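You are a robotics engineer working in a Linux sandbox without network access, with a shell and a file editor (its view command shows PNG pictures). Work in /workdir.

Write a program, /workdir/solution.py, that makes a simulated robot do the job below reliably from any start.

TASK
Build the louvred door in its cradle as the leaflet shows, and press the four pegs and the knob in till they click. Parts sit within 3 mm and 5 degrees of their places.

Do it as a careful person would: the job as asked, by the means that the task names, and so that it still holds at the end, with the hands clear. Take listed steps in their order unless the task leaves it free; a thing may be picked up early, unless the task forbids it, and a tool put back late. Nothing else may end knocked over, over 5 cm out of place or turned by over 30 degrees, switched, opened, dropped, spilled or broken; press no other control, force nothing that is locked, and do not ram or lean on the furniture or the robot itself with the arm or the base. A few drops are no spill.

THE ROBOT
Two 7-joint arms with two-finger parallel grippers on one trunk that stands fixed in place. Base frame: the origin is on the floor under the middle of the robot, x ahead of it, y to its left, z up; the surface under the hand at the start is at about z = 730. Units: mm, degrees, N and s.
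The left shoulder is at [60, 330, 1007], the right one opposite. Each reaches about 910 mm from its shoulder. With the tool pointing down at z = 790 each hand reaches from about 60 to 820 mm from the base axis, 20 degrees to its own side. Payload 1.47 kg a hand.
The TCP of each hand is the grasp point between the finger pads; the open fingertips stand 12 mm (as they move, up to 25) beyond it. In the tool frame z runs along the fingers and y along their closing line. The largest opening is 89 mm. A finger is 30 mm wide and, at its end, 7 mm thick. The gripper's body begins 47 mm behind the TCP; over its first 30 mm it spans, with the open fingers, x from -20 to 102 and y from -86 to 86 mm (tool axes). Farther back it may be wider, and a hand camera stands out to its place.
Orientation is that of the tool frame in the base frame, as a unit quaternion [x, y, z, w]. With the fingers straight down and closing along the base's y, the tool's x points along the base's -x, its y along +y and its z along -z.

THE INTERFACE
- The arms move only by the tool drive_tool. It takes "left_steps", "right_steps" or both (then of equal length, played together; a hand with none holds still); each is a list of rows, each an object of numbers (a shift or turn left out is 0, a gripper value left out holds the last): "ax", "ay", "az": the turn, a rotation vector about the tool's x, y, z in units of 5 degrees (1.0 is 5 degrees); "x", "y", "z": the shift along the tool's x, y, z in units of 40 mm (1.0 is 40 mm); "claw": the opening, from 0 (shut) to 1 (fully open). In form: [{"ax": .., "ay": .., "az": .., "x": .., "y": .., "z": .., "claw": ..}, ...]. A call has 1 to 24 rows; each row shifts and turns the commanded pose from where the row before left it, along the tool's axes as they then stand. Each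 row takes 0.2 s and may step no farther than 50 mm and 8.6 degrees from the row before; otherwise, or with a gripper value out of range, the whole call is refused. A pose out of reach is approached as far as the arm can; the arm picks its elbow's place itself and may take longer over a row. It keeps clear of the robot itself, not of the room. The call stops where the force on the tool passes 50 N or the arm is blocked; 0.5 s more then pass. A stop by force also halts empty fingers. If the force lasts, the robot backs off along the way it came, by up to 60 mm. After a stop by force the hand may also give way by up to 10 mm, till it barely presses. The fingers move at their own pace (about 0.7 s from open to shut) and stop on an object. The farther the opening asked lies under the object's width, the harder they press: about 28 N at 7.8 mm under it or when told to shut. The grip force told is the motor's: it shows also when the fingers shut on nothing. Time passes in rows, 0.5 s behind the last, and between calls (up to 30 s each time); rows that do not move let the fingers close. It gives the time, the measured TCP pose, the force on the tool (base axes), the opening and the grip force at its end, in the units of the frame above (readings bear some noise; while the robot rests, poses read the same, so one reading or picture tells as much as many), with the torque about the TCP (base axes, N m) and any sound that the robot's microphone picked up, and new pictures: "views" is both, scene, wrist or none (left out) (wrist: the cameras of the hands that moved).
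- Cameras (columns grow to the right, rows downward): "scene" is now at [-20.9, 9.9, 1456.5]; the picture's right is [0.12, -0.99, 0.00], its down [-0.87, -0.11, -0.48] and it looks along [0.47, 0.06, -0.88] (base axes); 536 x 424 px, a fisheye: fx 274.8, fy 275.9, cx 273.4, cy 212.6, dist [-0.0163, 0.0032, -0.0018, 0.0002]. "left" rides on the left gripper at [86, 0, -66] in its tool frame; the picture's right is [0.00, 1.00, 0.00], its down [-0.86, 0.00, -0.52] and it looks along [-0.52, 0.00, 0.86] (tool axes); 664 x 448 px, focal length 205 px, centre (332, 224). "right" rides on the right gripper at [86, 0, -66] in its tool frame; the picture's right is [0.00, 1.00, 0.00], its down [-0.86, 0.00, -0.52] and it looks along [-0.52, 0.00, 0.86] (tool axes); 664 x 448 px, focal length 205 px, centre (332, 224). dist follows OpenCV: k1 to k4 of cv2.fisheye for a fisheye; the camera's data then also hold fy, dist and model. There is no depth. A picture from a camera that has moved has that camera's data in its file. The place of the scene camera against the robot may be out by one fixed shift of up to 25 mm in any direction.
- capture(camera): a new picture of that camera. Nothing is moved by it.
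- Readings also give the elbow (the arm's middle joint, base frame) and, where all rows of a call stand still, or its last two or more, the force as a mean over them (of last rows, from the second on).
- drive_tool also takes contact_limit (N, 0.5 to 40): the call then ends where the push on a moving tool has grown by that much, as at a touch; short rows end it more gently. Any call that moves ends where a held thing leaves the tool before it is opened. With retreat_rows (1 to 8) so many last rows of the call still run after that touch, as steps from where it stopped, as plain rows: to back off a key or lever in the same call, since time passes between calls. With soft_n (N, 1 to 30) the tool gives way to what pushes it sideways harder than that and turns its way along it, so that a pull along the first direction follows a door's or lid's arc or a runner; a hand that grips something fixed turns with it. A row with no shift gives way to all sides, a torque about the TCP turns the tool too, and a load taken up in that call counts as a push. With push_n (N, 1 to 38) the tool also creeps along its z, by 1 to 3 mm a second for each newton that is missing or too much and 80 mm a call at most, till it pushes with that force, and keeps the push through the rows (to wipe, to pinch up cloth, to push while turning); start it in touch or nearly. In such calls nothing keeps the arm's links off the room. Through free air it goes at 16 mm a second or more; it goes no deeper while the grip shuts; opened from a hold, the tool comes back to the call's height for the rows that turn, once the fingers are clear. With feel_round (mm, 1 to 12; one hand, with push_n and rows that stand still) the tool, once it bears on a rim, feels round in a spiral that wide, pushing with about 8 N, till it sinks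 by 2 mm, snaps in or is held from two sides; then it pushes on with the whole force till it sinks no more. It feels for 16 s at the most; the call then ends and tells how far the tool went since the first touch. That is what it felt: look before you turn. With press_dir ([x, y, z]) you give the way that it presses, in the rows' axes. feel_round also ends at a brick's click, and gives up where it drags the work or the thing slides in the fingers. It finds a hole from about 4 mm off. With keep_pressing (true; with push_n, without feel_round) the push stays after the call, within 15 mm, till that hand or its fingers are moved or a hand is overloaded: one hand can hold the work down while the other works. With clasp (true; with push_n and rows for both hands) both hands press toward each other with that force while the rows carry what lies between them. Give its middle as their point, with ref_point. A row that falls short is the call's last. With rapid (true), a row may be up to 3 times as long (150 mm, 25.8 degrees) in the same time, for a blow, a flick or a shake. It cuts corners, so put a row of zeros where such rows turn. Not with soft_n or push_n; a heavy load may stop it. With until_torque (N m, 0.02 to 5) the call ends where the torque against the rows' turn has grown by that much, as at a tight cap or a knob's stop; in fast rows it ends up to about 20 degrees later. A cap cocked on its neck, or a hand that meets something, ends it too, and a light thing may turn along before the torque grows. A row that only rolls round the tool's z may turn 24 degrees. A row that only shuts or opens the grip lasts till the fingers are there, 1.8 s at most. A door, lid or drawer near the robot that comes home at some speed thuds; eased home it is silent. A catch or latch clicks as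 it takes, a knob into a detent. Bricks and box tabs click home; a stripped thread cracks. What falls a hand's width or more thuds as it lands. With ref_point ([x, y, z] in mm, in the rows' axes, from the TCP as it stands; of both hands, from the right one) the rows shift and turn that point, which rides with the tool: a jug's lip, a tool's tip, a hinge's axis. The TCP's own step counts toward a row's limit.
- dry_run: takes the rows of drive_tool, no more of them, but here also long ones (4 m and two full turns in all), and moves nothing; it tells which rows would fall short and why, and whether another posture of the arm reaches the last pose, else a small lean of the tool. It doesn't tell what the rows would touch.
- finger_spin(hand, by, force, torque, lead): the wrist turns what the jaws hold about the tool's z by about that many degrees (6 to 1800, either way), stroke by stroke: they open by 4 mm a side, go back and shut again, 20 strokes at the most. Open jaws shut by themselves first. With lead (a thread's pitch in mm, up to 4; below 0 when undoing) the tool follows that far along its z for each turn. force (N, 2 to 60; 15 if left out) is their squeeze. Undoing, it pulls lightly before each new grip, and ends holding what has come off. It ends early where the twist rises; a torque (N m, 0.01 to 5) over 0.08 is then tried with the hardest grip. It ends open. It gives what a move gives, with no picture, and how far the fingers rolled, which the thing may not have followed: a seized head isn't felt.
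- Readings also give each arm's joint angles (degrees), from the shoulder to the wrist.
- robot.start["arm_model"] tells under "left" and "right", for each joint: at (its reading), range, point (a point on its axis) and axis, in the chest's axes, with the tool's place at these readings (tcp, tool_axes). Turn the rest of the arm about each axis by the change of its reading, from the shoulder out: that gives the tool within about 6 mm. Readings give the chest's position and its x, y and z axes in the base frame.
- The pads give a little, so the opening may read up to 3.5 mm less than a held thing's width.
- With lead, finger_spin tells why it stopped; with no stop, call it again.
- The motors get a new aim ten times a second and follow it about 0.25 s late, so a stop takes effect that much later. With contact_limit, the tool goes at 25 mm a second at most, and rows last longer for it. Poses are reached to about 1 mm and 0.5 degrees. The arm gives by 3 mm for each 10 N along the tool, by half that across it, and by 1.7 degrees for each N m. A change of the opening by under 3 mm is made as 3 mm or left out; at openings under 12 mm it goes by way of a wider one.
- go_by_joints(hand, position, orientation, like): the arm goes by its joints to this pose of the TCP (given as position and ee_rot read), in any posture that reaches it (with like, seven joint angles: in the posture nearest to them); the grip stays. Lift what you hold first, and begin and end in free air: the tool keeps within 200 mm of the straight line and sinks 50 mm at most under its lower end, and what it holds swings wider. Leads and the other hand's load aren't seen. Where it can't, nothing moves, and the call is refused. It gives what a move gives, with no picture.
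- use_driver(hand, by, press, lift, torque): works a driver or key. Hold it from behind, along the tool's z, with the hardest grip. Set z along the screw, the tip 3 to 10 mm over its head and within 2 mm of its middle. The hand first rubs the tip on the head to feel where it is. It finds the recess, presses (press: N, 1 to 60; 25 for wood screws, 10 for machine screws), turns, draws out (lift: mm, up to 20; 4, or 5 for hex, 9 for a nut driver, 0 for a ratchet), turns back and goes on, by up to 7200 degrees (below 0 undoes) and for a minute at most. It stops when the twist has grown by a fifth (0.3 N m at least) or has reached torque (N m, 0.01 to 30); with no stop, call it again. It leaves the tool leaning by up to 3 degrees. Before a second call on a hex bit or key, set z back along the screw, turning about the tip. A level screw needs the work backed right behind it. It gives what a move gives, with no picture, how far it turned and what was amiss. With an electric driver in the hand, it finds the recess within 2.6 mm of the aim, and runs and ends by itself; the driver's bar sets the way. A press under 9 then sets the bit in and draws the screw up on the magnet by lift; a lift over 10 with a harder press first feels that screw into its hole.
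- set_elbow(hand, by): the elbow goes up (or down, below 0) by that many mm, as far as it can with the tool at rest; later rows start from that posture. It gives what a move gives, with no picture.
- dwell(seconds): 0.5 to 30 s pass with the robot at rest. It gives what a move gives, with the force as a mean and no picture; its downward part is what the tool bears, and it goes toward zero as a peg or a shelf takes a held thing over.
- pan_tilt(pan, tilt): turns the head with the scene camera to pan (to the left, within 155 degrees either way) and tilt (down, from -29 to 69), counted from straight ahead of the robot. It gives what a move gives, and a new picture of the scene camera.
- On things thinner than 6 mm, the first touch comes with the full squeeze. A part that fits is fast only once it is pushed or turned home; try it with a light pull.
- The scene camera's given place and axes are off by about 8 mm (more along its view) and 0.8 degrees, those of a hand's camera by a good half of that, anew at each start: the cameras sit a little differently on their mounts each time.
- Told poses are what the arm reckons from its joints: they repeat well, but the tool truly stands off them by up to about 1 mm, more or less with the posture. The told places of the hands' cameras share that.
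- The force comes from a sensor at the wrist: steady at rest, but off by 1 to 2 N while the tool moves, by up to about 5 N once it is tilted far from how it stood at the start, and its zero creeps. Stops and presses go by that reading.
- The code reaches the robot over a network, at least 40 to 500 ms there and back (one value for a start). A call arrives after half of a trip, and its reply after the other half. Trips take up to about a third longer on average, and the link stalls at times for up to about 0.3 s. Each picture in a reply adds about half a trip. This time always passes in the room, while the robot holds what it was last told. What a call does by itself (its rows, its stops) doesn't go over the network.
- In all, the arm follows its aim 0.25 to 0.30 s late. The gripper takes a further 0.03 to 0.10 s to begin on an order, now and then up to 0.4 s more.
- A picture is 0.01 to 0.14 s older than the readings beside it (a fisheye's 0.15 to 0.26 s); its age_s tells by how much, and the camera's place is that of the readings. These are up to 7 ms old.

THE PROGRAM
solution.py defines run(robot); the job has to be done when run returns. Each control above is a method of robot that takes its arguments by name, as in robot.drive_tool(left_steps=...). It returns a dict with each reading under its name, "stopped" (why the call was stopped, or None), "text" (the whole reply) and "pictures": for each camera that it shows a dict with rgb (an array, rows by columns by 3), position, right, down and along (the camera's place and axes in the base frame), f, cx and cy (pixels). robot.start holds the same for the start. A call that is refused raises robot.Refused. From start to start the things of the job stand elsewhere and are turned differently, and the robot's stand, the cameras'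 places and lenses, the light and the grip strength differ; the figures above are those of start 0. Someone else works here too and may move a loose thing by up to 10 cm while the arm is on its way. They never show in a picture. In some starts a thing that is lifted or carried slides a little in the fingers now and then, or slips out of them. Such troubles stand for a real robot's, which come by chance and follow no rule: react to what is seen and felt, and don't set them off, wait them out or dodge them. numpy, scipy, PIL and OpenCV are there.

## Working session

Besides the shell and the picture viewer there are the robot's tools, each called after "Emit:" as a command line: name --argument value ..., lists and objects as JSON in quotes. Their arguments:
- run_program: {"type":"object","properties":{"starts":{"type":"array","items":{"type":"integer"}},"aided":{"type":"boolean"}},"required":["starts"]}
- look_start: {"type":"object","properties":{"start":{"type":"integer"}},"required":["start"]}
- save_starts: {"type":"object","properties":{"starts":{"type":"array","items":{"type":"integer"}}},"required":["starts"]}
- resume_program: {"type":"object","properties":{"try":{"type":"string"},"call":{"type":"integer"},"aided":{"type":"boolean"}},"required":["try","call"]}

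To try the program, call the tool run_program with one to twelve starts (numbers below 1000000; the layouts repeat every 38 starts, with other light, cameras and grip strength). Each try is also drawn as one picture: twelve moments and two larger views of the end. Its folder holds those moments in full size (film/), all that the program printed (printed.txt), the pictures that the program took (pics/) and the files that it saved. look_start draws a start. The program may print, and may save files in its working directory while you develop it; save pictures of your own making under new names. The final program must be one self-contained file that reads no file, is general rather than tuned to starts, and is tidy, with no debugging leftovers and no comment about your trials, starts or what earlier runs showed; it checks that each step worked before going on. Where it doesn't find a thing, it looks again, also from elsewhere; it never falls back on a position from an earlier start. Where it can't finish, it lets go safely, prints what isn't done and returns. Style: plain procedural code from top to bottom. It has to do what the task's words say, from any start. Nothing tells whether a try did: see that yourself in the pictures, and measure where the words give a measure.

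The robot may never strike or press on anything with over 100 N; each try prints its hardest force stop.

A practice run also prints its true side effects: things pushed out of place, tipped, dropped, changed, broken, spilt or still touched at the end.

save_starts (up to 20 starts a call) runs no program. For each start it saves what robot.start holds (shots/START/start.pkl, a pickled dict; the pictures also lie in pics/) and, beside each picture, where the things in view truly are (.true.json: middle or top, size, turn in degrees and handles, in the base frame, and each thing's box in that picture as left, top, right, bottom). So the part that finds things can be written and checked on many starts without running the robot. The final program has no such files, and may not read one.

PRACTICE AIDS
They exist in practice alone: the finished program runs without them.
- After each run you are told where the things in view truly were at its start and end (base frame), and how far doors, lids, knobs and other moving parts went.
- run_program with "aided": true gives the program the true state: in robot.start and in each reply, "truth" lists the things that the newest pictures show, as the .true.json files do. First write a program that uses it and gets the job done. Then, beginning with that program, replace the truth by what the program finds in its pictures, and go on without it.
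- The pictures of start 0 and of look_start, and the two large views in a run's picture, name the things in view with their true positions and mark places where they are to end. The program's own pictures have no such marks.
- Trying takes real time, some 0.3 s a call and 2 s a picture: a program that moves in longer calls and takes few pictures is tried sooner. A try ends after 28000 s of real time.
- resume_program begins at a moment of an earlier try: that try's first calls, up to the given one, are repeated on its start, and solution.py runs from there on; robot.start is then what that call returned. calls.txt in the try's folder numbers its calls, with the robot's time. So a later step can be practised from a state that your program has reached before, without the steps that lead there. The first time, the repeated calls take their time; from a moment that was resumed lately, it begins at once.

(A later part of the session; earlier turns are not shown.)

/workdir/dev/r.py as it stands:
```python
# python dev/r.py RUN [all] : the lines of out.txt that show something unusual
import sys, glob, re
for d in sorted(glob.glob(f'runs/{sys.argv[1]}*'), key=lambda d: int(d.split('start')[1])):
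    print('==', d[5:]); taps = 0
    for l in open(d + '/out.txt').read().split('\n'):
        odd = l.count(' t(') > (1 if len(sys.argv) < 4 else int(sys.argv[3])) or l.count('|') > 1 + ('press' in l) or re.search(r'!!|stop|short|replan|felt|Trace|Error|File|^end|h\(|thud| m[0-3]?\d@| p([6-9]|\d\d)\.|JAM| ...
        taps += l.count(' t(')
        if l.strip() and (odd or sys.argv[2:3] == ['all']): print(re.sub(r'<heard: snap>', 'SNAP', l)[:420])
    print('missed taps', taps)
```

```bash
cd /workdir; python dev/r.py 038 | cut -c1-380
```

```text
== 038_start17
0 hinge s@35 | L c5 w28 t0>0 d1.1 m67@39 g28.1 ~(0.7 -0.7 6.5)(0.4 -0.3 -0.0) <feel it sank and bears again, or is> T(0.7 -0.2 11.9)(0.4 -0.3 -0.2) p-0.5 m66@60 t=156
| R c13 w28 t1>90 d1.1 m86@135 g28.1 [refused@146] t(0.1 -0.3 -0.3) t(-0.2 -0.5 -0.2) t(1.8 0.1 -0.2) t(-0.9 -0.1 -0.2) t(1.9 -1.5 0.2) T(0.0 -1.8 14.8) p-1.4 m82@188 t=434
5 slat@241 | L c9 w30 t29>30 d1.1 m41@244 g29.9 s16@258 t(0.7 0.1 0.8) t(0.7 -0.5 1.2) t(1.9 0.0 0.7) T(-0.8 -0.5 10.1) p0.5 m41@280 t=606
7 slat@304 | L c8 w30 t30>30 d1.2 m76@308 g29.9 h(0.6 0.2 8.3)@321 t(0.8 -0.0 1.6) t(1.0 -0.4 1.7) t(2.2 -0.1 2.0) ~(-0.7 -0.2 2.1) t(0.7 -0.3 2.6) h(-0.2 -0.1 -7.0)@346 felt(0.5 -0.8) t(1.6 -0.3 -0.1) t(0.6 -1.5 0.1) t(1.2 0.8 0.2) t(4.5 -0.2 0.5) t(-2.3 -0.6 0.7) felt(0.7 -1.2) t(0.6 -0.4 0.2) t(-0.0 -1.4 0.7) t(2.7 0.4 0.9) t(2.6 -1.4 1.4) T(-1.7 1.2 11.3) m4@422 
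!! slat: the slat is not in its seat @422
9 slat@507 | L c9 w30 t45>45 d1.8 m82@511 g29.9 t(0.3 -0.6 -0.1) t(1.0 0.8 -0.2) t(1.8 0.1 -0.1) t(-1.1 -0.4 -0.0) felt(-0.1 0.1) t(0.8 -0.4 -0.0) t(0.6 -0.8 0.2) t(0.8 1.7 0.2) t(3.8 0.1 0.2) t(-2.8 -0.3 0.5) felt(0.2 -0.2) t(0.6 -0.6 -0.0) t(-0.3 -1.2 0.4) t(2.1 0.6 0.3) t(2.3 -1.6 0.6) t(-1.2 1.3 0.6) felt(0.5 -0.5) t(0.4 -0.0 0.6) t(5.8 0.2 0.3) T(-5.6 0.1 11.2) m14@646 
!! slat: the slat is not in its seat @646
11 slat@737 | shove slat(0.0 -22.0)l t35@737 short11@743 
!! slat: the hand was held up @743
!! Not done: slat, knob stile, peg, peg, peg, peg, knob @743
end t=1518 real=2183 cpu=207 looks=138
missed taps 37
== 038_start18
8 slat@240 | R c8 w30 t15>15 d2.4 m80@244 g30.1 ~(1.1 0.3 3.9) T(-0.1 0.3 10.2) p2.2 m38@265 t=457
11 slat@312 | R c9 w6 t15>15 d1.3 m81@316 g6.1 T(0.1 -0.2 11.0) p-1.0 m38@336 t=566
14 peg@452 | R c10 w12 t28>64 d0.5 m66@456 g12.0 s32@464 h(-1.0 -0.5 5.7)@467 h(1.1 0.3 -4.0)@471 ~(-1.2 -0.1 8.1) T(-0.5 0.5 14.6) | press SNAP L t0 w65.3/28 t=850
!! peg: no way to press the peg @554
end t=1134 real=2020 cpu=171 looks=141
missed taps 2
== 038_start19
0 hinge s@35 | R c5 w28 t0>0 d0.3 m90@38 g28.0 ~(-0.1 0.3 7.4)(-0.1 -0.2 0.2) <feel > T(-3.6 -2.7 13.7)(-0.6 -0.1 1.5) short5@63 p1.2 m50@64 t=146
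2 rail@88 | R c8 w28 t30>60 d1.2 m85@93 g28.0 T(-0.0 0.7 14.8) | R c6 w40 t15>15 d1.8 m77@121 g40.4 T(0.4 -0.1 15.2) p-0.3 m83@143 t=284
6 slat@222 | R c7 w30 t15>15 d3.2 m40@226 g30.0 h(-0.2 -0.4 -2.4)@236 T(-0.1 -0.1 10.3) p2.0 m84@247 t=449
10 slat@325 | R c5 w6 t0>0 d3.5 m82@329 g6.0 h(1.0 -0.6 -2.0)@341 T(0.2 0.0 11.7) p-0.7 m88@349 t=608
14 peg@487 | L c10 w12 t59>33 d1.9 m76@491 g12.0 [refused@501] ~(1.7 -0.3 6.6) T(1.5 -0.5 14.4) | press SNAP L t0 w65.2/27 t=931
15 peg@525 | R c10 w12 t0>0 d0.8 m73@529 g12.4 T(1.1 -0.3 0.1) | R c11 w12 t0>45 d0.4 m80@552 g12.0 ~(-1.1 0.6 7.7) T(-0.9 0.5 15.0) | press SNAP R t50 w66.4/27 t=1042
16 peg@582 | R c9 w12 t0>0 d0.8 m81@585 g12.4 T(1.2 -0.8 -0.2) | L c12 w12 t0>45 d3.6 m85@612 g12.0 ~(-0.5 -0.3 11.2) T(-0.6 -0.4 14.4) | press SNAP L t70 w66.8/27 t=1166
end t=1233 real=2123 cpu=186 looks=144
missed taps 0
== 038_start23
survey t=58 cpu=51 cradle(495.2 159.8) peg:3
2 rail@87 | L c29 w28 t1>90 d0.8 m80@93 g28.1 [refused@103] t(0.2 -0.4 0.7) t(0.7 -0.2 0.8) t(2.8 -0.1 0.9) t(-0.7 0.0 0.9) t(1.8 -0.6 -0.2) t(1.7 -1.7 -0.3) t(0.3 1.0 -0.1) t(5.3 0.2 -0.2) T(-3.7 0.5 15.0) m19@175 
!! rail: the rail is not in its seat @175
survey t=372 cpu=30 cradle(495.0 159.6) peg:3
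2 rail@214 | R c5 w40 t5>15 d2.7 m73@217 g40.0 h(-0.2 1.8 1.7)@227 h(-0.3 -0.6 -1.8)@229 T(-0.0 -0.4 15.2) p-2.0 m62@238 t=437
3 slat@238 | L c6 w6 t0>0 d1.6 m66@243 g6.0 s34@253 h(-0.4 -0.4 1.8)@255 T(0.6 -0.7 11.2) p-1.3 m61@264 t=482
14 peg@583 | L c10 w42 t0>0 d43.4 m58@587 replan | L c11 w12 t0>30 d42.2 m70@590 replan | L c10 w42 t0>0 d1.1 m61@593 g42.0 T(1.9 0.1 0.2) | L c8 w12 t0>45 d2.7 m79@616 g12.4 ~(-1.0 -0.1 11.1) T(-0.7 0.3 15.1) | press SNAP L t0 w65.2/28 t=1160
15 peg@648 | shove rail(-26.0 -0.0)l t0@648 (-26.4 -0.3) close peg:3 knob:0 [73] | L c15 w12 t0>45 d1.3 m73@676 g12.4 ~(-0.6 0.1 10.6) T(-0.5 0.1 14.1) | press SNAP R t50 w66.5/28 t=1305
!! peg: no way to grip a peg @727
survey t=1406 cpu=22 cradle(495.4 159.7) peg:3
!! peg: no way to grip a peg @780
!! Not done: peg, knob @780
end t=1468 real=2449 cpu=304 looks=177
missed taps 9
== 038_start28
survey t=51 cpu=47 cradle(545.1 310.2) peg:3
2 rail@88 | L c5 w40 t15>15 d2.5 m68@92 g40.2 h(-0.9 2.5 3.3)@106 ~(0.7 -0.1 3.6) t(1.0 -0.1 3.6) ~(0.0 -0.4 3.6) t(0.0 -0.2 3.6) ~(1.9 -0.7 3.2) t(1.2 -0.8 3.4) ~(-1.5 -0.3 3.7) t(-1.0 -0.2 3.7) h(1.0 -2.3 -3.5)@133 T(0.1 -0.7 15.2) p-1.4 m59@146 t=242
6 slat@219 | L c5 w6 t0>0 d4.1 m69@223 g5.9 h(-0.4 0.5 1.9)@233 h(1.7 -0.3 -1.1)@235 T(0.4 -0.1 10.5) p-0.6 m79@243 t=381
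close  [78, 74, 73, 66] | R c9 w42 t0>0 m22@440 
!! peg: the peg is not where it was @440
close  [81, 79, 66, 62] | R c9 w42 t0>0 d43.5 m38@531 replan | shove rail(-0.0 26.0)r t0@531 (-0.0 25.1) close  [79, 78, 66, 57] | R c10 w42 t0>0 d0.7 m84@556 g42.1 T(1.8 -0.3 -0.5) | R c8 w12 t0>15 d6.1 m74@580 replan | R c11 w42 t0>0 d0.8 m61@583 g42.1 h(0.1 -0.8 -30.2)@598 T(0.8 0.4 -1.2) | R c9 w12 t0>15 d0.7 m80@605 g12.1 s40@617 h(-0.1 0.6 -6.9)@619 ~(0.1 0.6 4.2) t(0.1 0
15 peg@694 | L c8 w12 t0>0 d1.0 m81@699 g12.5 T(1.3 0.3 -0.2) | L c11 w12 t0>45 d0.7 m62@726 g12.1 s33@734 ~(0.2 0.5 8.3) T(0.2 0.3 15.1) | press SNAP L t50 w66.3/28 t=1333
16 peg@757 | shove rail(-26.0 0.2)l t0@757 (-25.9 0.2) close  [75] | L c14 w12 t0>45 d1.5 m64@784 g12.5 ~(-0.6 0.4 7.9) T(-0.5 0.2 14.8) | press SNAP L t70 w66.3/28 t=1454
17 knob@818 | L c9 w24 t40>52 d1.6 m77@823 g23.8 t(0.8 -0.3 1.0) t(-0.0 0.2 0.7) t(-1.2 0.6 0.7) T(1.5 -0.4 9.1) | press SNAP L t0 w50.7/28 t=1524
end t=1525 real=2598 cpu=377 looks=195
missed taps 11
== 038_start33
0 hinge s@35 | L c6 w28 t0>0 d1.1 m66@39 g28.0 ~(0.1 -0.4 6.6)(0.4 -0.0 -0.0) <feel it sank and bears again, or is> T(0.1 -1.9 12.2)(-2.6 -0.1 0.3) p-0.6 m67@60 t=118
3 slat@108 | L c5 w6 t0>0 d5.5 m75@112 g6.0 h(-0.1 -0.3 1.6)@124 ~(0.6 0.3 2.8) T(0.5 0.5 10.4) p0.2 m67@134 t=234
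7 slat@208 | L c5 w6 t0>0 d4.0 m73@211 g6.0 h(0.2 0.2 3.7)@222 short6@227 t(1.2 -0.4 -13.0) h(0.7 -0.0 -3.9)@231 s37@233 h(-0.5 -0.4 3.3)@235 felt(0.6 14.7) t(-0.1 -0.7 0.9) t(-0.3 0.1 1.3) t(1.9 -0.6 1.4) t(-0.0 -3.5 1.3) t(-0.2 2.6 1.2) h(0.3 -0.4 -3.3)@275 felt(-0.0 0.2) T(-0.1 0.8 11.1) p-0.8 m79@291 t=444
8 slat@291 | L c6 w6 t15>15 d2.8 m90@294 g6.0 short5@309 t(0.6 0.6 -12.0) felt(-3.2 11.9) T(-0.7 -0.7 11.9) p1.7 m74@328 t=495
12 knob st@405 | R c7 w28 t30>30 d1.3 m87@409 g28.0 T(0.1 0.9 24.6)(0.1 -0.0 -0.1) short3@428 p2.6 m75@429 t=641
14 peg@523 | L c9 w42 t0>0 d44.3 m55@527 replan | L c9 w42 t0>0 d1.2 m62@530 g42.0 h(2.0 5.0 0.0)@541 h(-2.4 0.9 30.0)@543 h(1.0 -5.1 -30.0)@545 T(1.6 0.3 -0.0) | L c9 w12 t0>15 d42.5 m76@553 replan | L c9 w12 t0>15 d1.5 m82@556 g12.5 ~(-0.4 -0.2 11.0) T(-0.1 0.0 15.6) | press SNAP L t0 w65.2/28 t=942
15 peg@586 | shove rail(0.0 26.0)l t35@586 (-1.0 24.4) close  [77, 74] | shove peg(15.6 15.6)r t18@610 (16.0 15.8) close  [77, 72] | R c9 w42 t0>0 d0.6 m72@635 g42.0 h(2.4 1.2 -0.0)@646 T(-1.1 0.2 -0.1) | R c12 w12 t0>45 d5.7 m76@657 g12.0 [refused@666] ~(-0.3 0.8 9.4) T(-0.3 0.9 14.9) | press SNAP R t50 w66.4/28 t=1184
!! peg: no way to grip a peg @708
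!! peg: no way to grip a peg @761
!! peg: no way to grip a peg @813
!! Not done: peg, knob @813
end t=1460 real=2548 cpu=390 looks=192
missed taps 9
```

```bash
cd /workdir; ls; wc -l src/*; ls runs | tail -15; nproc
```

```text
dev
pics
runs
shots
solution.py
src
start0
viz
   88 src/10_head.py
  228 src/20_models.py
  188 src/30_vision.py
  379 src/40_find.py
  359 src/50_plan.py
  210 src/60_move.py
  487 src/70_job.py
 1939 total
035_start30
035_start31
035_start32
035_start33
035_start34
036_start35
036_start36
036_start37
037_start8
038_start17
038_start18
038_start19
038_start23
038_start28
038_start33
2
```

```bash
cd /workdir; cat src/70_job*
```

```text
# ---------------------------------------------------------------- picking and placing

def check_part(hand, part):
    """Looks at a part from close by and corrects its pose. Tells by how much."""
    views, before = [look(hand)], part['pose']
    blocks = [freedom([the(kind)], (3, 3, 0.7), (0.05, 0.05, 1)) for kind in FIXTURES[1:]]
    fit(views, [freedom([part], (3, 3, 0.7), 2)] + blocks, (5, 4, 2, 1.5))
    if part['kind'] == 'peg' or merit(views, part) < 0.33:
        search_near(views, part)
    if part['kind'] == 'peg':
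        settle(part)
    if merit(views, part) < 0.25:
        raise Trouble(f"the {part['kind']} is not where it was")
    return apart(part['kind'], part['pose'], before)


def lift(part, unloaded):
    """Draws a gripped part up. One that jams in its block and takes that along is put back. Tells whether it came free."""
    hand, start = part['hand'], tool_pose(part['hand'])
    for height in (12, 26, LIFT):
        glide_freely(hand, shift(height * Z) @ start, 7)
        if unloaded - reading(hand, 'force')[2] > 1.8 + weight(part['kind']):
            glide(hand, start, 4, 8)
            let_go(part)
            part['pose'] = part['origin']
            return False
    return True


def pick(plan):
    """Takes a part as planned. Tells whether it did: one that lies a little differently needs a new plan."""
    hand, part = plan['hand'], plan['part']
    part['pose'] = plan['pose']
    travel(hand, plan['posture'])
    set_opening(hand, plan['opening'])
    if check_part(hand, part) > 6:
        return False
    goal = part['pose'] @ plan['tool']
    glide_freely(hand, backed(goal, 22))
    glide_freely(hand, backed(goal, 12), 5, 6)
    unloaded = reading(hand, 'force')[2]
    near_bench = clearance(hand_solids(shift(-2.5 * Z)[None] @ goal, plan['opening']), hard_solids(part))[0, :2].min() < 0
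    if glide(hand, shift(-2.5 * near_bench * Z) @ goal, 3, 4) > 7:
        raise Trouble('the fingers were held up')
    set_opening(hand, 0)
    if not max(1, plan['width'] - 5) < reading(hand, 'grip_width') < plan['width'] + 2:
        raise Trouble(f"the {part['kind']} was missed")
    slack = inverse(tool_pose(hand)) @ goal
    grip = frame(turn(turn_of(slack[:3, :3]) * Y), slack[:3, 3] * (1, 0, 1)) @ inverse(plan['tool'])
    part.update(hand=hand, grip=grip, gripped=grip, taken=goal, pads=plan['pads'], width=plan['width'], origin=part['pose'])
    return lift(part, unloaded)


def check_grip(part, views, wary=1):
    """Works out how the held part sits in the fingers: it may have slid down in them, or swung about the pads."""
    kind, tool, pads = part['kind'], views[-1]['tool'], shift(part['pads'])
    views = [dict(view, tool=np.eye(4), edges=edge_map(view)) for view in views]
    downs = [np.degrees(np.arctan2(-T[2, 0], -T[2, 2])) for T in (part['taken'], tool)]
    down, slide, swing = np.array(list(itertools.product(downs, range(0, 33, 2), np.arange(-30, 30.1, 0.75)))).T
    hidden = (kind == 'slat') | SHAPES[kind]['round'] & (norm(np.cross(turn(down[:, None] * Y) @ Z, unit(part['pads'] - CAMERA[:3, 3]))) < 0.5)
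    down, slide, swing = (values[~hidden | (slide == 0)] for values in (down, slide, swing))
    moves = frame(turn(swing[:, None] * Y), slide[:, None] * (turn(down[:, None] * Y) @ Z))
    grips = pads @ moves @ inverse(pads) @ part['gripped']
    between = solids(shift(fingertip(part['width']) * Z), np.array([centred(24, 1, -34, -4)]))
    out = clearance(solids(grips, SHAPES[kind]['boxes']), between).min(1) > 0
    doubt = (0.15 * wary + out) * (slide + abs(swing) > 0) + 0.02 * np.sqrt(abs(swing))
    chosen = [doubt.argmin(), apart(kind, grips, part['grip']).argmin()]
    for k in np.argsort(doubt / 2 - pose_scores(views, kind, grips, 200, False))[:200]:
        if len(chosen) < 8 and apart(kind, grips[chosen], grips[k]).min() > 3:
            chosen.append(k)
    tried, usual = [], agreement(views, dict(kind=kind, pose=part['gripped']))[1] / len(views) + 20
    for k in set(chosen):
        guess = dict(kind=kind, pose=grips[k])
        fit(views, [freedom([guess], (0.8, 0.2, 0.6), (0.3, 0.5, 0.4), pads)], (2.5, 1.5) if kind == 'slat' else (5, 4, 2, 1.5))
        hits, total = agreement(views, guess)
        tried.append(((hits - 0.35 * total) / usual - doubt[k], guess['pose']))
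    part['grip'] = max(tried, key=lambda pair: pair[0])[1]
    part['pose'] = tool @ part['grip']


def check_owner(view, owner):
    """Looks where the block or the door stands that a part is to go into."""
    level_door()
    things = [owner] if 'block' in owner['kind'] else [owner, the('cradle')]
    fit([view], [freedom([owner], 2, 0.3)] if 'block' in owner['kind'] else door_freedoms())
    if max(support([view], thing) for thing in things) < 0.25:
        raise Trouble(f"the {things[-1]['kind']} is not where it was")


def plan_placing(part, berths):
    """For a held part: a berth, with the way round that the part goes in, and the posture at a gate in front of it."""
    hand, kind = part['hand'], part['kind']
    grasp = dict(tool=inverse(part['grip'])[None], width=np.array([part['width']]), contact=np.zeros((1, 3)))
    legs, costs = (values[0] for values in place_options(part, grasp, berths))
    options = np.argsort(costs + stretch(hand, legs))[:48]
    total = costs[options] + postures(hand, legs[options])[1]
    options = options[np.argsort(total)[:min(6, np.isfinite(total).sum())]]
    if not len(options):
        return None
    chosen = [berths[k * len(berths) // len(costs)] for k in options]
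    compass = turn(np.arange(0, 360, 22.5)[:, None] * Z) @ X
    ways = 45 * np.array([np.r_[compass, unit(compass + Z), [mouth_pose(berth, kind)[1]]] for berth in chosen])
    path = shift(np.linspace(0, ways, 6, axis=2)) @ legs[options, 0][:, None, None]
    movers = solids(path, gripper_boxes(part['width'])), solids(path @ part['grip'], SHAPES[kind]['boxes'])
    gap = clearance(joined(movers), joined([hard_solids(), clutter_solids()])).min(-1)
    cost = costs[options, None] + np.exp(-gap / 3).sum(-1) + 4 * np.exp(-gap[..., -1] / 8) + ways[..., 0] / 200 + stretch(hand, path)
    i, j = np.unravel_index(np.argsort(cost, axis=None)[:50], cost.shape)
    q, effort = postures(hand, np.concatenate([path[i, j, -1:], legs[options[i]]], 1))
    k = (cost[i, j] + effort).argmin()
    if np.isfinite(cost[i, j][k] + effort[k]):
        mouth, way = mouth_pose(chosen[i[k]], kind)
        return dict(chosen[i[k]], turned=inverse(shift(STAND_OFF * way) @ mouth) @ legs[options[i[k]], 0] @ part['grip']), q[k]


def aim(part, berth, aside=(0, 0)):
    """The tool pose that puts the held part at a berth's mouth, and the direction out of the berth."""
    mouth, way = mouth_pose(berth, part['kind'])
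    goal = mouth @ berth['turned'] @ inverse(part['grip'])
    along_pads = unit(np.cross(way, goal[:3, 1] + 0.01 * goal[:3, 0]))
    return shift(aside[0] * np.cross(along_pads, way) + aside[1] * along_pads) @ goal, way


def misses(part, berth, aside=(0, 0)):
    """For two corners of the held part's leading end, the way from there to their places at the berth's mouth."""
    low, high = min(SHAPES[part['kind']]['boxes'], key=lambda box: box[0, 2])
    corners = apply(part['grip'] @ inverse(berth['turned']), np.array([low, [*high[:2], low[2]]]))
    return apply(aim(part, berth, aside)[0], corners) - apply(tool_pose(part['hand']), corners)


def depth_in(part, berth):
    return misses(part, berth).mean(0) @ aim(part, berth)[1]


def advance(part, berth, depth, step, limit):
    """Moves the held part along a berth's axis to this depth, or till it is pushed back."""
    way = (depth_in(part, berth) - depth) * aim(part, berth)[1]
    glide(part['hand'], shift(way) @ tool_pose(part['hand']), step, limit)


def come_in(part, berth, wary):
    """Brings the held part from its gate to the berth, and looks at both on the way."""
    hand, views = part['hand'], []
    for share in (0.5, 1, 1):
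        views.append(look(hand))
        check_grip(part, views, wary)
        check_owner(views[-1], berth['owner'])
        goal, way = aim(part, berth)
        goal = shift(STAND_OFF * way) @ goal
        if len(views) < 3:
            glide_freely(hand, shift((1 - share) * np.cross(np.cross(way, reading(hand, 'position') - goal[:3, 3]), way)) @ goal, 5, 6)


def line_up(part, berth, aside):
    """Brings the held part in line just short of the berth. The arm does not heed very small steps, so it nods."""
    hand, (goal, way) = part['hand'], aim(part, berth, aside)
    for count, height in enumerate((7, 4, 7, 4, 7, 4)):
        error = np.cross(np.cross(way, misses(part, berth, aside)), way)
        if count and norm(error).max() < 0.45 + 0.04 * count:
            break
        lag = (0.35 * bool(count)) * -error.mean(0)
        askew = not count or norm(error - error.mean(0)).max() > 0.3
        level = shift(misses(part, berth, aside).mean(0)) @ tool_pose(hand)
        if glide(hand, shift(height * way + lag) @ (goal if askew else level), 5, 5) > 3:
            break


def feel_slide(part, berth):
    """Sets the held part down beside its berth, to feel how far it has slid in the fingers."""
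    goal, way = aim(part, berth)
    glide(part['hand'], shift(STAND_OFF * way - 5 * berth['owner']['pose'][:3, 0]) @ goal)
    advance(part, berth, 30, 3, 4)
    slid = shift(depth_in(part, berth) * way @ tool_pose(part['hand'])[:3, :3])
    part.update(grip=slid @ part['grip'], gripped=slid @ part['gripped'])
    advance(part, berth, -STAND_OFF, 10, None)


def tap(part, berth, aside):
    """Tries to push the held part into its berth, this far aside of where it is seen. Tells how far it stopped short."""
    hand, force, push = part['hand'], FITS[part['kind']][2], berth['push']
    line_up(part, berth, aside)
    advance(part, berth, push + 2, 2, force)
    if 'stile' in part['kind'] and depth_in(part, berth) < push - 1.5:
        inward = -aim(part, berth)[1] @ tool_pose(hand)[:3, :3]
        command('drive_tool', **{hand + '_steps': [{}] * 3}, push_n=10, feel_round=3, press_dir=inward.tolist())
        return push - 1 - depth_in(part, berth)
    before = 1.5
    while before + 0.6 < depth_in(part, berth) < push - 1:
        before = depth_in(part, berth)
        advance(part, berth, push + 2, 2, force * (1.7 if before > 5 else 1.2))
    return push - depth_in(part, berth)


# Where to try in each round, aside of where the berth is seen: across the pads and along them, where the part may have swung.
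TAPS = (((0, 0), (0, 0), (0, 1.7), (0, -1.7)), ((0, 0), (1.1, 0), (-1.1, 0), (0, 3.2), (0, -3.2)),
        ((0, 0), (1.1, -1.7), (-1.1, 1.7), (1.1, 1.7), (-1.1, -1.7)), ((0, 0), (0, 4.8), (0, -4.8), (2, 0), (-2, 0)))


def insert(part, berth):
    """Lines the held part up by eye and feels it into its berth. After some misses it starts again from the gate."""
    hand, kind = part['hand'], part['kind']
    gate = tool_pose(hand)
    for number, taps in enumerate(TAPS):
        come_in(part, berth, 3 if number == 1 else 1)
        if kind == 'slat' and number:
            feel_slide(part, berth)
        for aside in taps[:1] if 'stile' in kind else taps:
            if tap(part, berth, aside) < (4.5 if number and kind == 'peg' else 1.5):
                return
            if depth_in(part, berth) < -3:
                break
            advance(part, berth, -7, 10, None)
        advance(part, berth, -STAND_OFF, 10, None)
        glide_freely(hand, gate, 5, 6)
    raise Trouble(f'the {kind} would not go in')


def let_go(part):
    hand = part['hand']
    del part['grip']
    set_opening(hand, letting_go(part['width']))
    glide_freely(hand, backed(tool_pose(hand), HOVER), 12)


def place(part, berths):
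    """Puts the held part into one of the berths. Tells which, or None if the way it is held suits none."""
    plan = plan_placing(part, berths)
    if plan:
        berth, posture = plan
        travel(part['hand'], posture)
        insert(part, berth)
        let_go(part)
        return berth


def resting_places(kind):
    """The free berths in the blocks from which a part can be taken again with a better grip."""
    if kind not in STORES:
        return []
    block, poses = the(STORES[kind][0]), STORES[kind][1]
    depth, push = FITS[kind][:2]
    if kind == 'peg':
        poses, depth, push = [frame(turn(yaw * Z) @ turn(90 * Y), (0, y, 36)) for y in (-20, 50) for yaw in (0, 90, 270)], 2, 0
    others = solids_of([t for t in without(*held()) if t['kind'] in COUNTS])
    return [dict(owner=block, pose=pose, way=Z, depth=depth, push=push) for pose in poses
            if clearance(solids(block['pose'] @ pose, SHAPES[kind]['boxes']), others).min() > 8]


def put_down(part):
    """Frees the hand of a part: into its block if that can be done, else where it was taken."""
    berth = place(part, resting_places(part['kind'])) if resting_places(part['kind']) else None
    if berth:
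        part.update(pose=berth['owner']['pose'] @ berth['pose'], stored=True)
        return
    goal = part['origin'] @ inverse(part['grip'])
    travel_to_any(part['hand'], (shift(LIFT * Z) @ goal)[None])
    glide(part['hand'], shift(-2 * Z) @ goal, 4, 5)
    let_go(part)


# ---------------------------------------------------------------- the door

PINNED = turn(-90 * Y)
# The leaflet's steps: the part, its pose in the cradle's frame and the part that takes it.
STEPS = ([('hinge stile', shift((0, 0, 67)), 'cradle')]
         + [('rail', shift((0, y, 144)), 'hinge stile') for y in RAIL_Y[::-1]]
         + [('slat', frame(turn(SLANT * Z), (0, y, 138.3)), 'hinge stile') for y in SLAT_Y[::-1]]
         + [('knob stile', shift((0, 0, 221)), 'hinge stile')]
         + [('peg', frame(PINNED, (-13, y, z)), stile) for z, stile in ((216, 'knob stile'), (72, 'hinge stile')) for y in RAIL_Y]
         + [('knob', frame(PINNED, (-20.5, 0, 221 + KNOB_Z)), 'knob stile')])


def door_berth(kind, seat, owner):
    owner = the(owner)
    pose = inverse(owner.get('seat', np.eye(4))) @ seat
    return dict(owner=owner, pose=pose, way=pose[:3, 2], depth=FITS[kind][0], push=FITS[kind][1])


def look_at_door(hand):
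    views = [look(hand)]
    level_door()
    fit(views, door_freedoms())
    return views


def seen_in_seat(views, part, seat):
    """How well the pictures show a part in or a little above its seat, and how far it stands out of it."""
    home, tried = the('cradle')['pose'] @ seat, []
    for proud in (0, 5, 10):
        part['pose'] = home @ shift(proud * Z)
        fit(views, [freedom([part], (0.5, 0.5, 3), 1, part['pose'])], (2, 1.5))
        tried.append((merit(views, part), part['pose']))
    value, part['pose'] = max(tried, key=lambda pair: pair[0])
    return value, (inverse(home) @ part['pose'])[2, 3]


def check_seat(hand, part, seat):
    """Looks whether a part that was let go is in its seat, if in doubt from elsewhere too."""
    value, proud = seen_in_seat(look_at_door(hand), part, seat)
    if value < 0.35:
        value, proud = seen_in_seat(look_closely(apply(the('cradle')['pose'] @ shift(seat[:3, 3]), np.array([[-110, -40, 0], [-110, 40, 0]])), TABLE + 290), part, seat)
    if value < 0.3:
        raise Trouble(f"the {part['kind']} is not in its seat")
    return proud


def press_home(part):
    """Pinches a peg or the knob against the back of the door till it clicks, since a push would move the cradle."""
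    head = part['seat'] @ shift(SHAPES[part['kind']]['boxes'][..., 2].max() * Z)
    span = (34 if part['kind'] == 'peg' else 14) - head[0, 3]
    pads = [spin(yaw * Z) @ spin(90 * X) @ shift((aside, 0, lead - fingertip(span + 4)))
            for yaw in range(0, 360, 10) for aside in (-7, 0, 7) for lead in (8, 12, 16)]
    in_door = head @ shift(-span / 2 * Z) @ np.array(pads)
    level_door()
    closed, proud = the('cradle')['pose'] @ in_door, min(4, (89 - span) / 2 - 4) * (the('cradle')['pose'] @ head)[:3, 2]
    tools = shift(proud) @ closed
    cost = risk([(backed(tools, back), 89) for back in (0, 20, HOVER)] + [(closed, span + 6)], hard_solids(part))
    _, hand, posture, k = easiest_way(np.stack([backed(tools, HOVER), tools], 1), cost)
    if not hand:
        raise Trouble(f"no way to press the {part['kind']}")
    set_opening(hand, 89)
    travel(hand, posture)
    look_at_door(hand)
    goal = the('cradle')['pose'] @ in_door[k]
    glide_freely(hand, backed(shift(proud) @ goal, 25))
    glide_freely(hand, shift(proud) @ goal, 4, 4.5)
    glide(hand, goal)
    for _ in range(5):
        clicked = 'heard' in set_opening(hand, 0)['text']
        width = reading(hand, 'grip_width')
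        set_opening(hand, width + 10)
        if clicked or width < span - 1.5:
            break
    set_opening(hand, 89)
    glide_freely(hand, backed(tool_pose(hand), HOVER))
    if width < span - 8:
        del part['seat']
    if not clicked and not span - 5 < width < span - 1.5:
        raise Trouble(f"the {part['kind']} did not click")
    part['home'] = True


def best_plan(parts, berths):
    """A plan for the first of these parts that allows an easy one, or else the best there is."""
    plans = []
    for part in parts:
        plans += filter(None, [plan_transfer(part, berths)])
        if plans and plans[-1]['cost'] < EASY:
            break
    return min(plans, key=lambda plan: plan['cost'], default=None)


def plan_part(parts, berths):
    """A plan that brings one of these parts to a berth, or first into its block if that is much easier."""
    kind, direct = parts[0]['kind'], best_plan(parts, berths)
    if direct and direct['cost'] < (TIGHT if kind == 'peg' else EASY) or not resting_places(kind):
        return direct
    staged = best_plan([t for t in parts if not (direct and 'stored' in t)], resting_places(kind))
    return dict(staged, staged=True) if staged and (not direct or staged['cost'] + 5 < direct['cost']) else direct


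def displace(things, move):
    for thing in things:
        thing['pose'] = shift(move) @ thing['pose']


def shoves_for(part):
    """The small moves that may free a part: a block away from it, once at most along each side, or the part itself."""
    for block in map(the, FIXTURES[1:]):
        gap = clearance(solids_of([part]), solids_of([block]), 100).min()
        for axis, side in itertools.product((0, 1), (-26, 26)):
            move = side * block['pose'][:3, axis]
            then = clearance(solids_of([part]), solids(shift(move) @ block['pose'], SHAPES[block['kind']]['boxes']), 100).min()
            if -1 < gap < 40 and then > gap + 15 and not any(abs(unit(move) @ way) > 0.7 for way in block.get('shoved', [])):
                yield block, move, gap / 8
    for yaw in range(-90, 91, 45):
        yield part, turn(yaw * Z) @ (22 * X), 8


def plan_room(parts, berths, limit):
    """The shove after which one of these parts would be easiest to take, if that costs less than the limit."""
    best = None
    for part in parts:
        for thing, move, doubt in shoves_for(part):
            moved, (effort, *how) = riders(thing), plan_shove(thing, move)
            others = joined([solids_of(without(*moved)), clutter_solids()])
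            before, extra = clearance(solids_of([thing]), others).min(), doubt + effort / 2
            displace(moved, move)
            if extra + 7 < limit and effort < RASH and clearance(solids_of([thing]), others).min() > min(3, before - 0.5):
                plan = plan_part([part], berths)
                cost = extra + min(plan['cost'] if plan else np.inf, RASH)
                if cost < limit:
                    best, limit = (thing, move, *how), cost
            displace(moved, -move)
    return best


def shove(thing, move, hand, posture, start):
    set_opening(hand, 0)
    travel(hand, posture)
    glide_freely(hand, backed(start, 25))
    glide_freely(hand, start, 4, 5)
    glide(hand, shift(move + 4 * unit(move)) @ start, 2.5, 12)
    displace(riders(thing), reading(hand, 'position') - start[:3, 3] - 4 * unit(move))
    thing['shoved'] = thing.get('shoved', []) + [unit(move)]
    glide_freely(hand, shift(-3 * unit(move)) @ backed(tool_pose(hand), HOVER), 12)


def build_in(kind, seat, owner):
    """Brings a loose part of this kind into a seat. One that lies badly is first given room, or put into its block."""
    for _ in range(8):
        level_door()
        parts = sorted(loose(kind), key=lambda t: t['pose'][:3, 3] @ (0.2, -1, -3))
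        if not parts:
            raise Trouble(f'no {kind} was found')
        berths = [door_berth(kind, seat, owner)]
        plan = plan_part(parts, berths)
        cost = plan['cost'] if plan else np.inf
        room = cost > TIGHT and kind in STORES and plan_room(parts, berths, cost if cost < RASH else np.inf)
        if room:
            shove(*room)
            survey_closely(kind) if SHAPES[kind]['round'] else survey()
            continue
        if cost > RASH:
            raise Trouble(f'no way to grip a {kind}')
        if not pick(plan):
            continue
        part = plan['part']
        if kind != 'slat':
            check_grip(part, [look(plan['hand'])])
        if 'staged' not in plan and place(part, berths):
            if not SHAPES[kind]['round']:
                check_seat(plan['hand'], part, seat)
            part['seat'] = seat
            return
        put_down(part)
    raise Trouble(f'no {kind} could be brought to its seat')


def recover():
    """Frees the hands and finds everything anew."""
    for part in held():
        put_down(part)
    if STATE['working']:
        hand = STATE['working']
        set_opening(hand, max(12.2, reading(hand, 'grip_width') + 6))
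        glide(hand, backed(tool_pose(hand), 40), 5, 8)
    survey()


def do_step(kind, seat, owner):
    if not any(t['seat'] is seat for t in built()):
        if seat is STEPS[-5][1]:
            survey()
        if SHAPES[kind]['round'] and (not loose(kind) or kind == 'peg' and not STATE['looked closely']):
            survey_closely(kind)
        build_in(kind, seat, owner)
    for part in built():
        if SHAPES[part['kind']]['round'] and 'home' not in part:
            press_home(part)


def work(steps, prepare):
    troubles = 0
    while steps and troubles < 3:
        try:
            if prepare:
                prepare()
            do_step(*steps[0])
            steps, prepare = steps[1:], None
        except (Trouble, STATE['robot'].Refused) as trouble:
            print(f'{steps[0][0]}: {trouble}')
            troubles, prepare = troubles + 1, recover
    if steps:
        print('Not done:', ', '.join(kind for kind, _, _ in steps))
    with suppress(Trouble):
        for part in held():
            put_down(part)
        park()


def run(robot):
    STATE.update(robot=robot, readings=robot.start, working='right')
    MOUNT.update({hand: CAMERA for hand in HANDS})
    load_arms(robot.start)
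    work(STEPS, survey)
```

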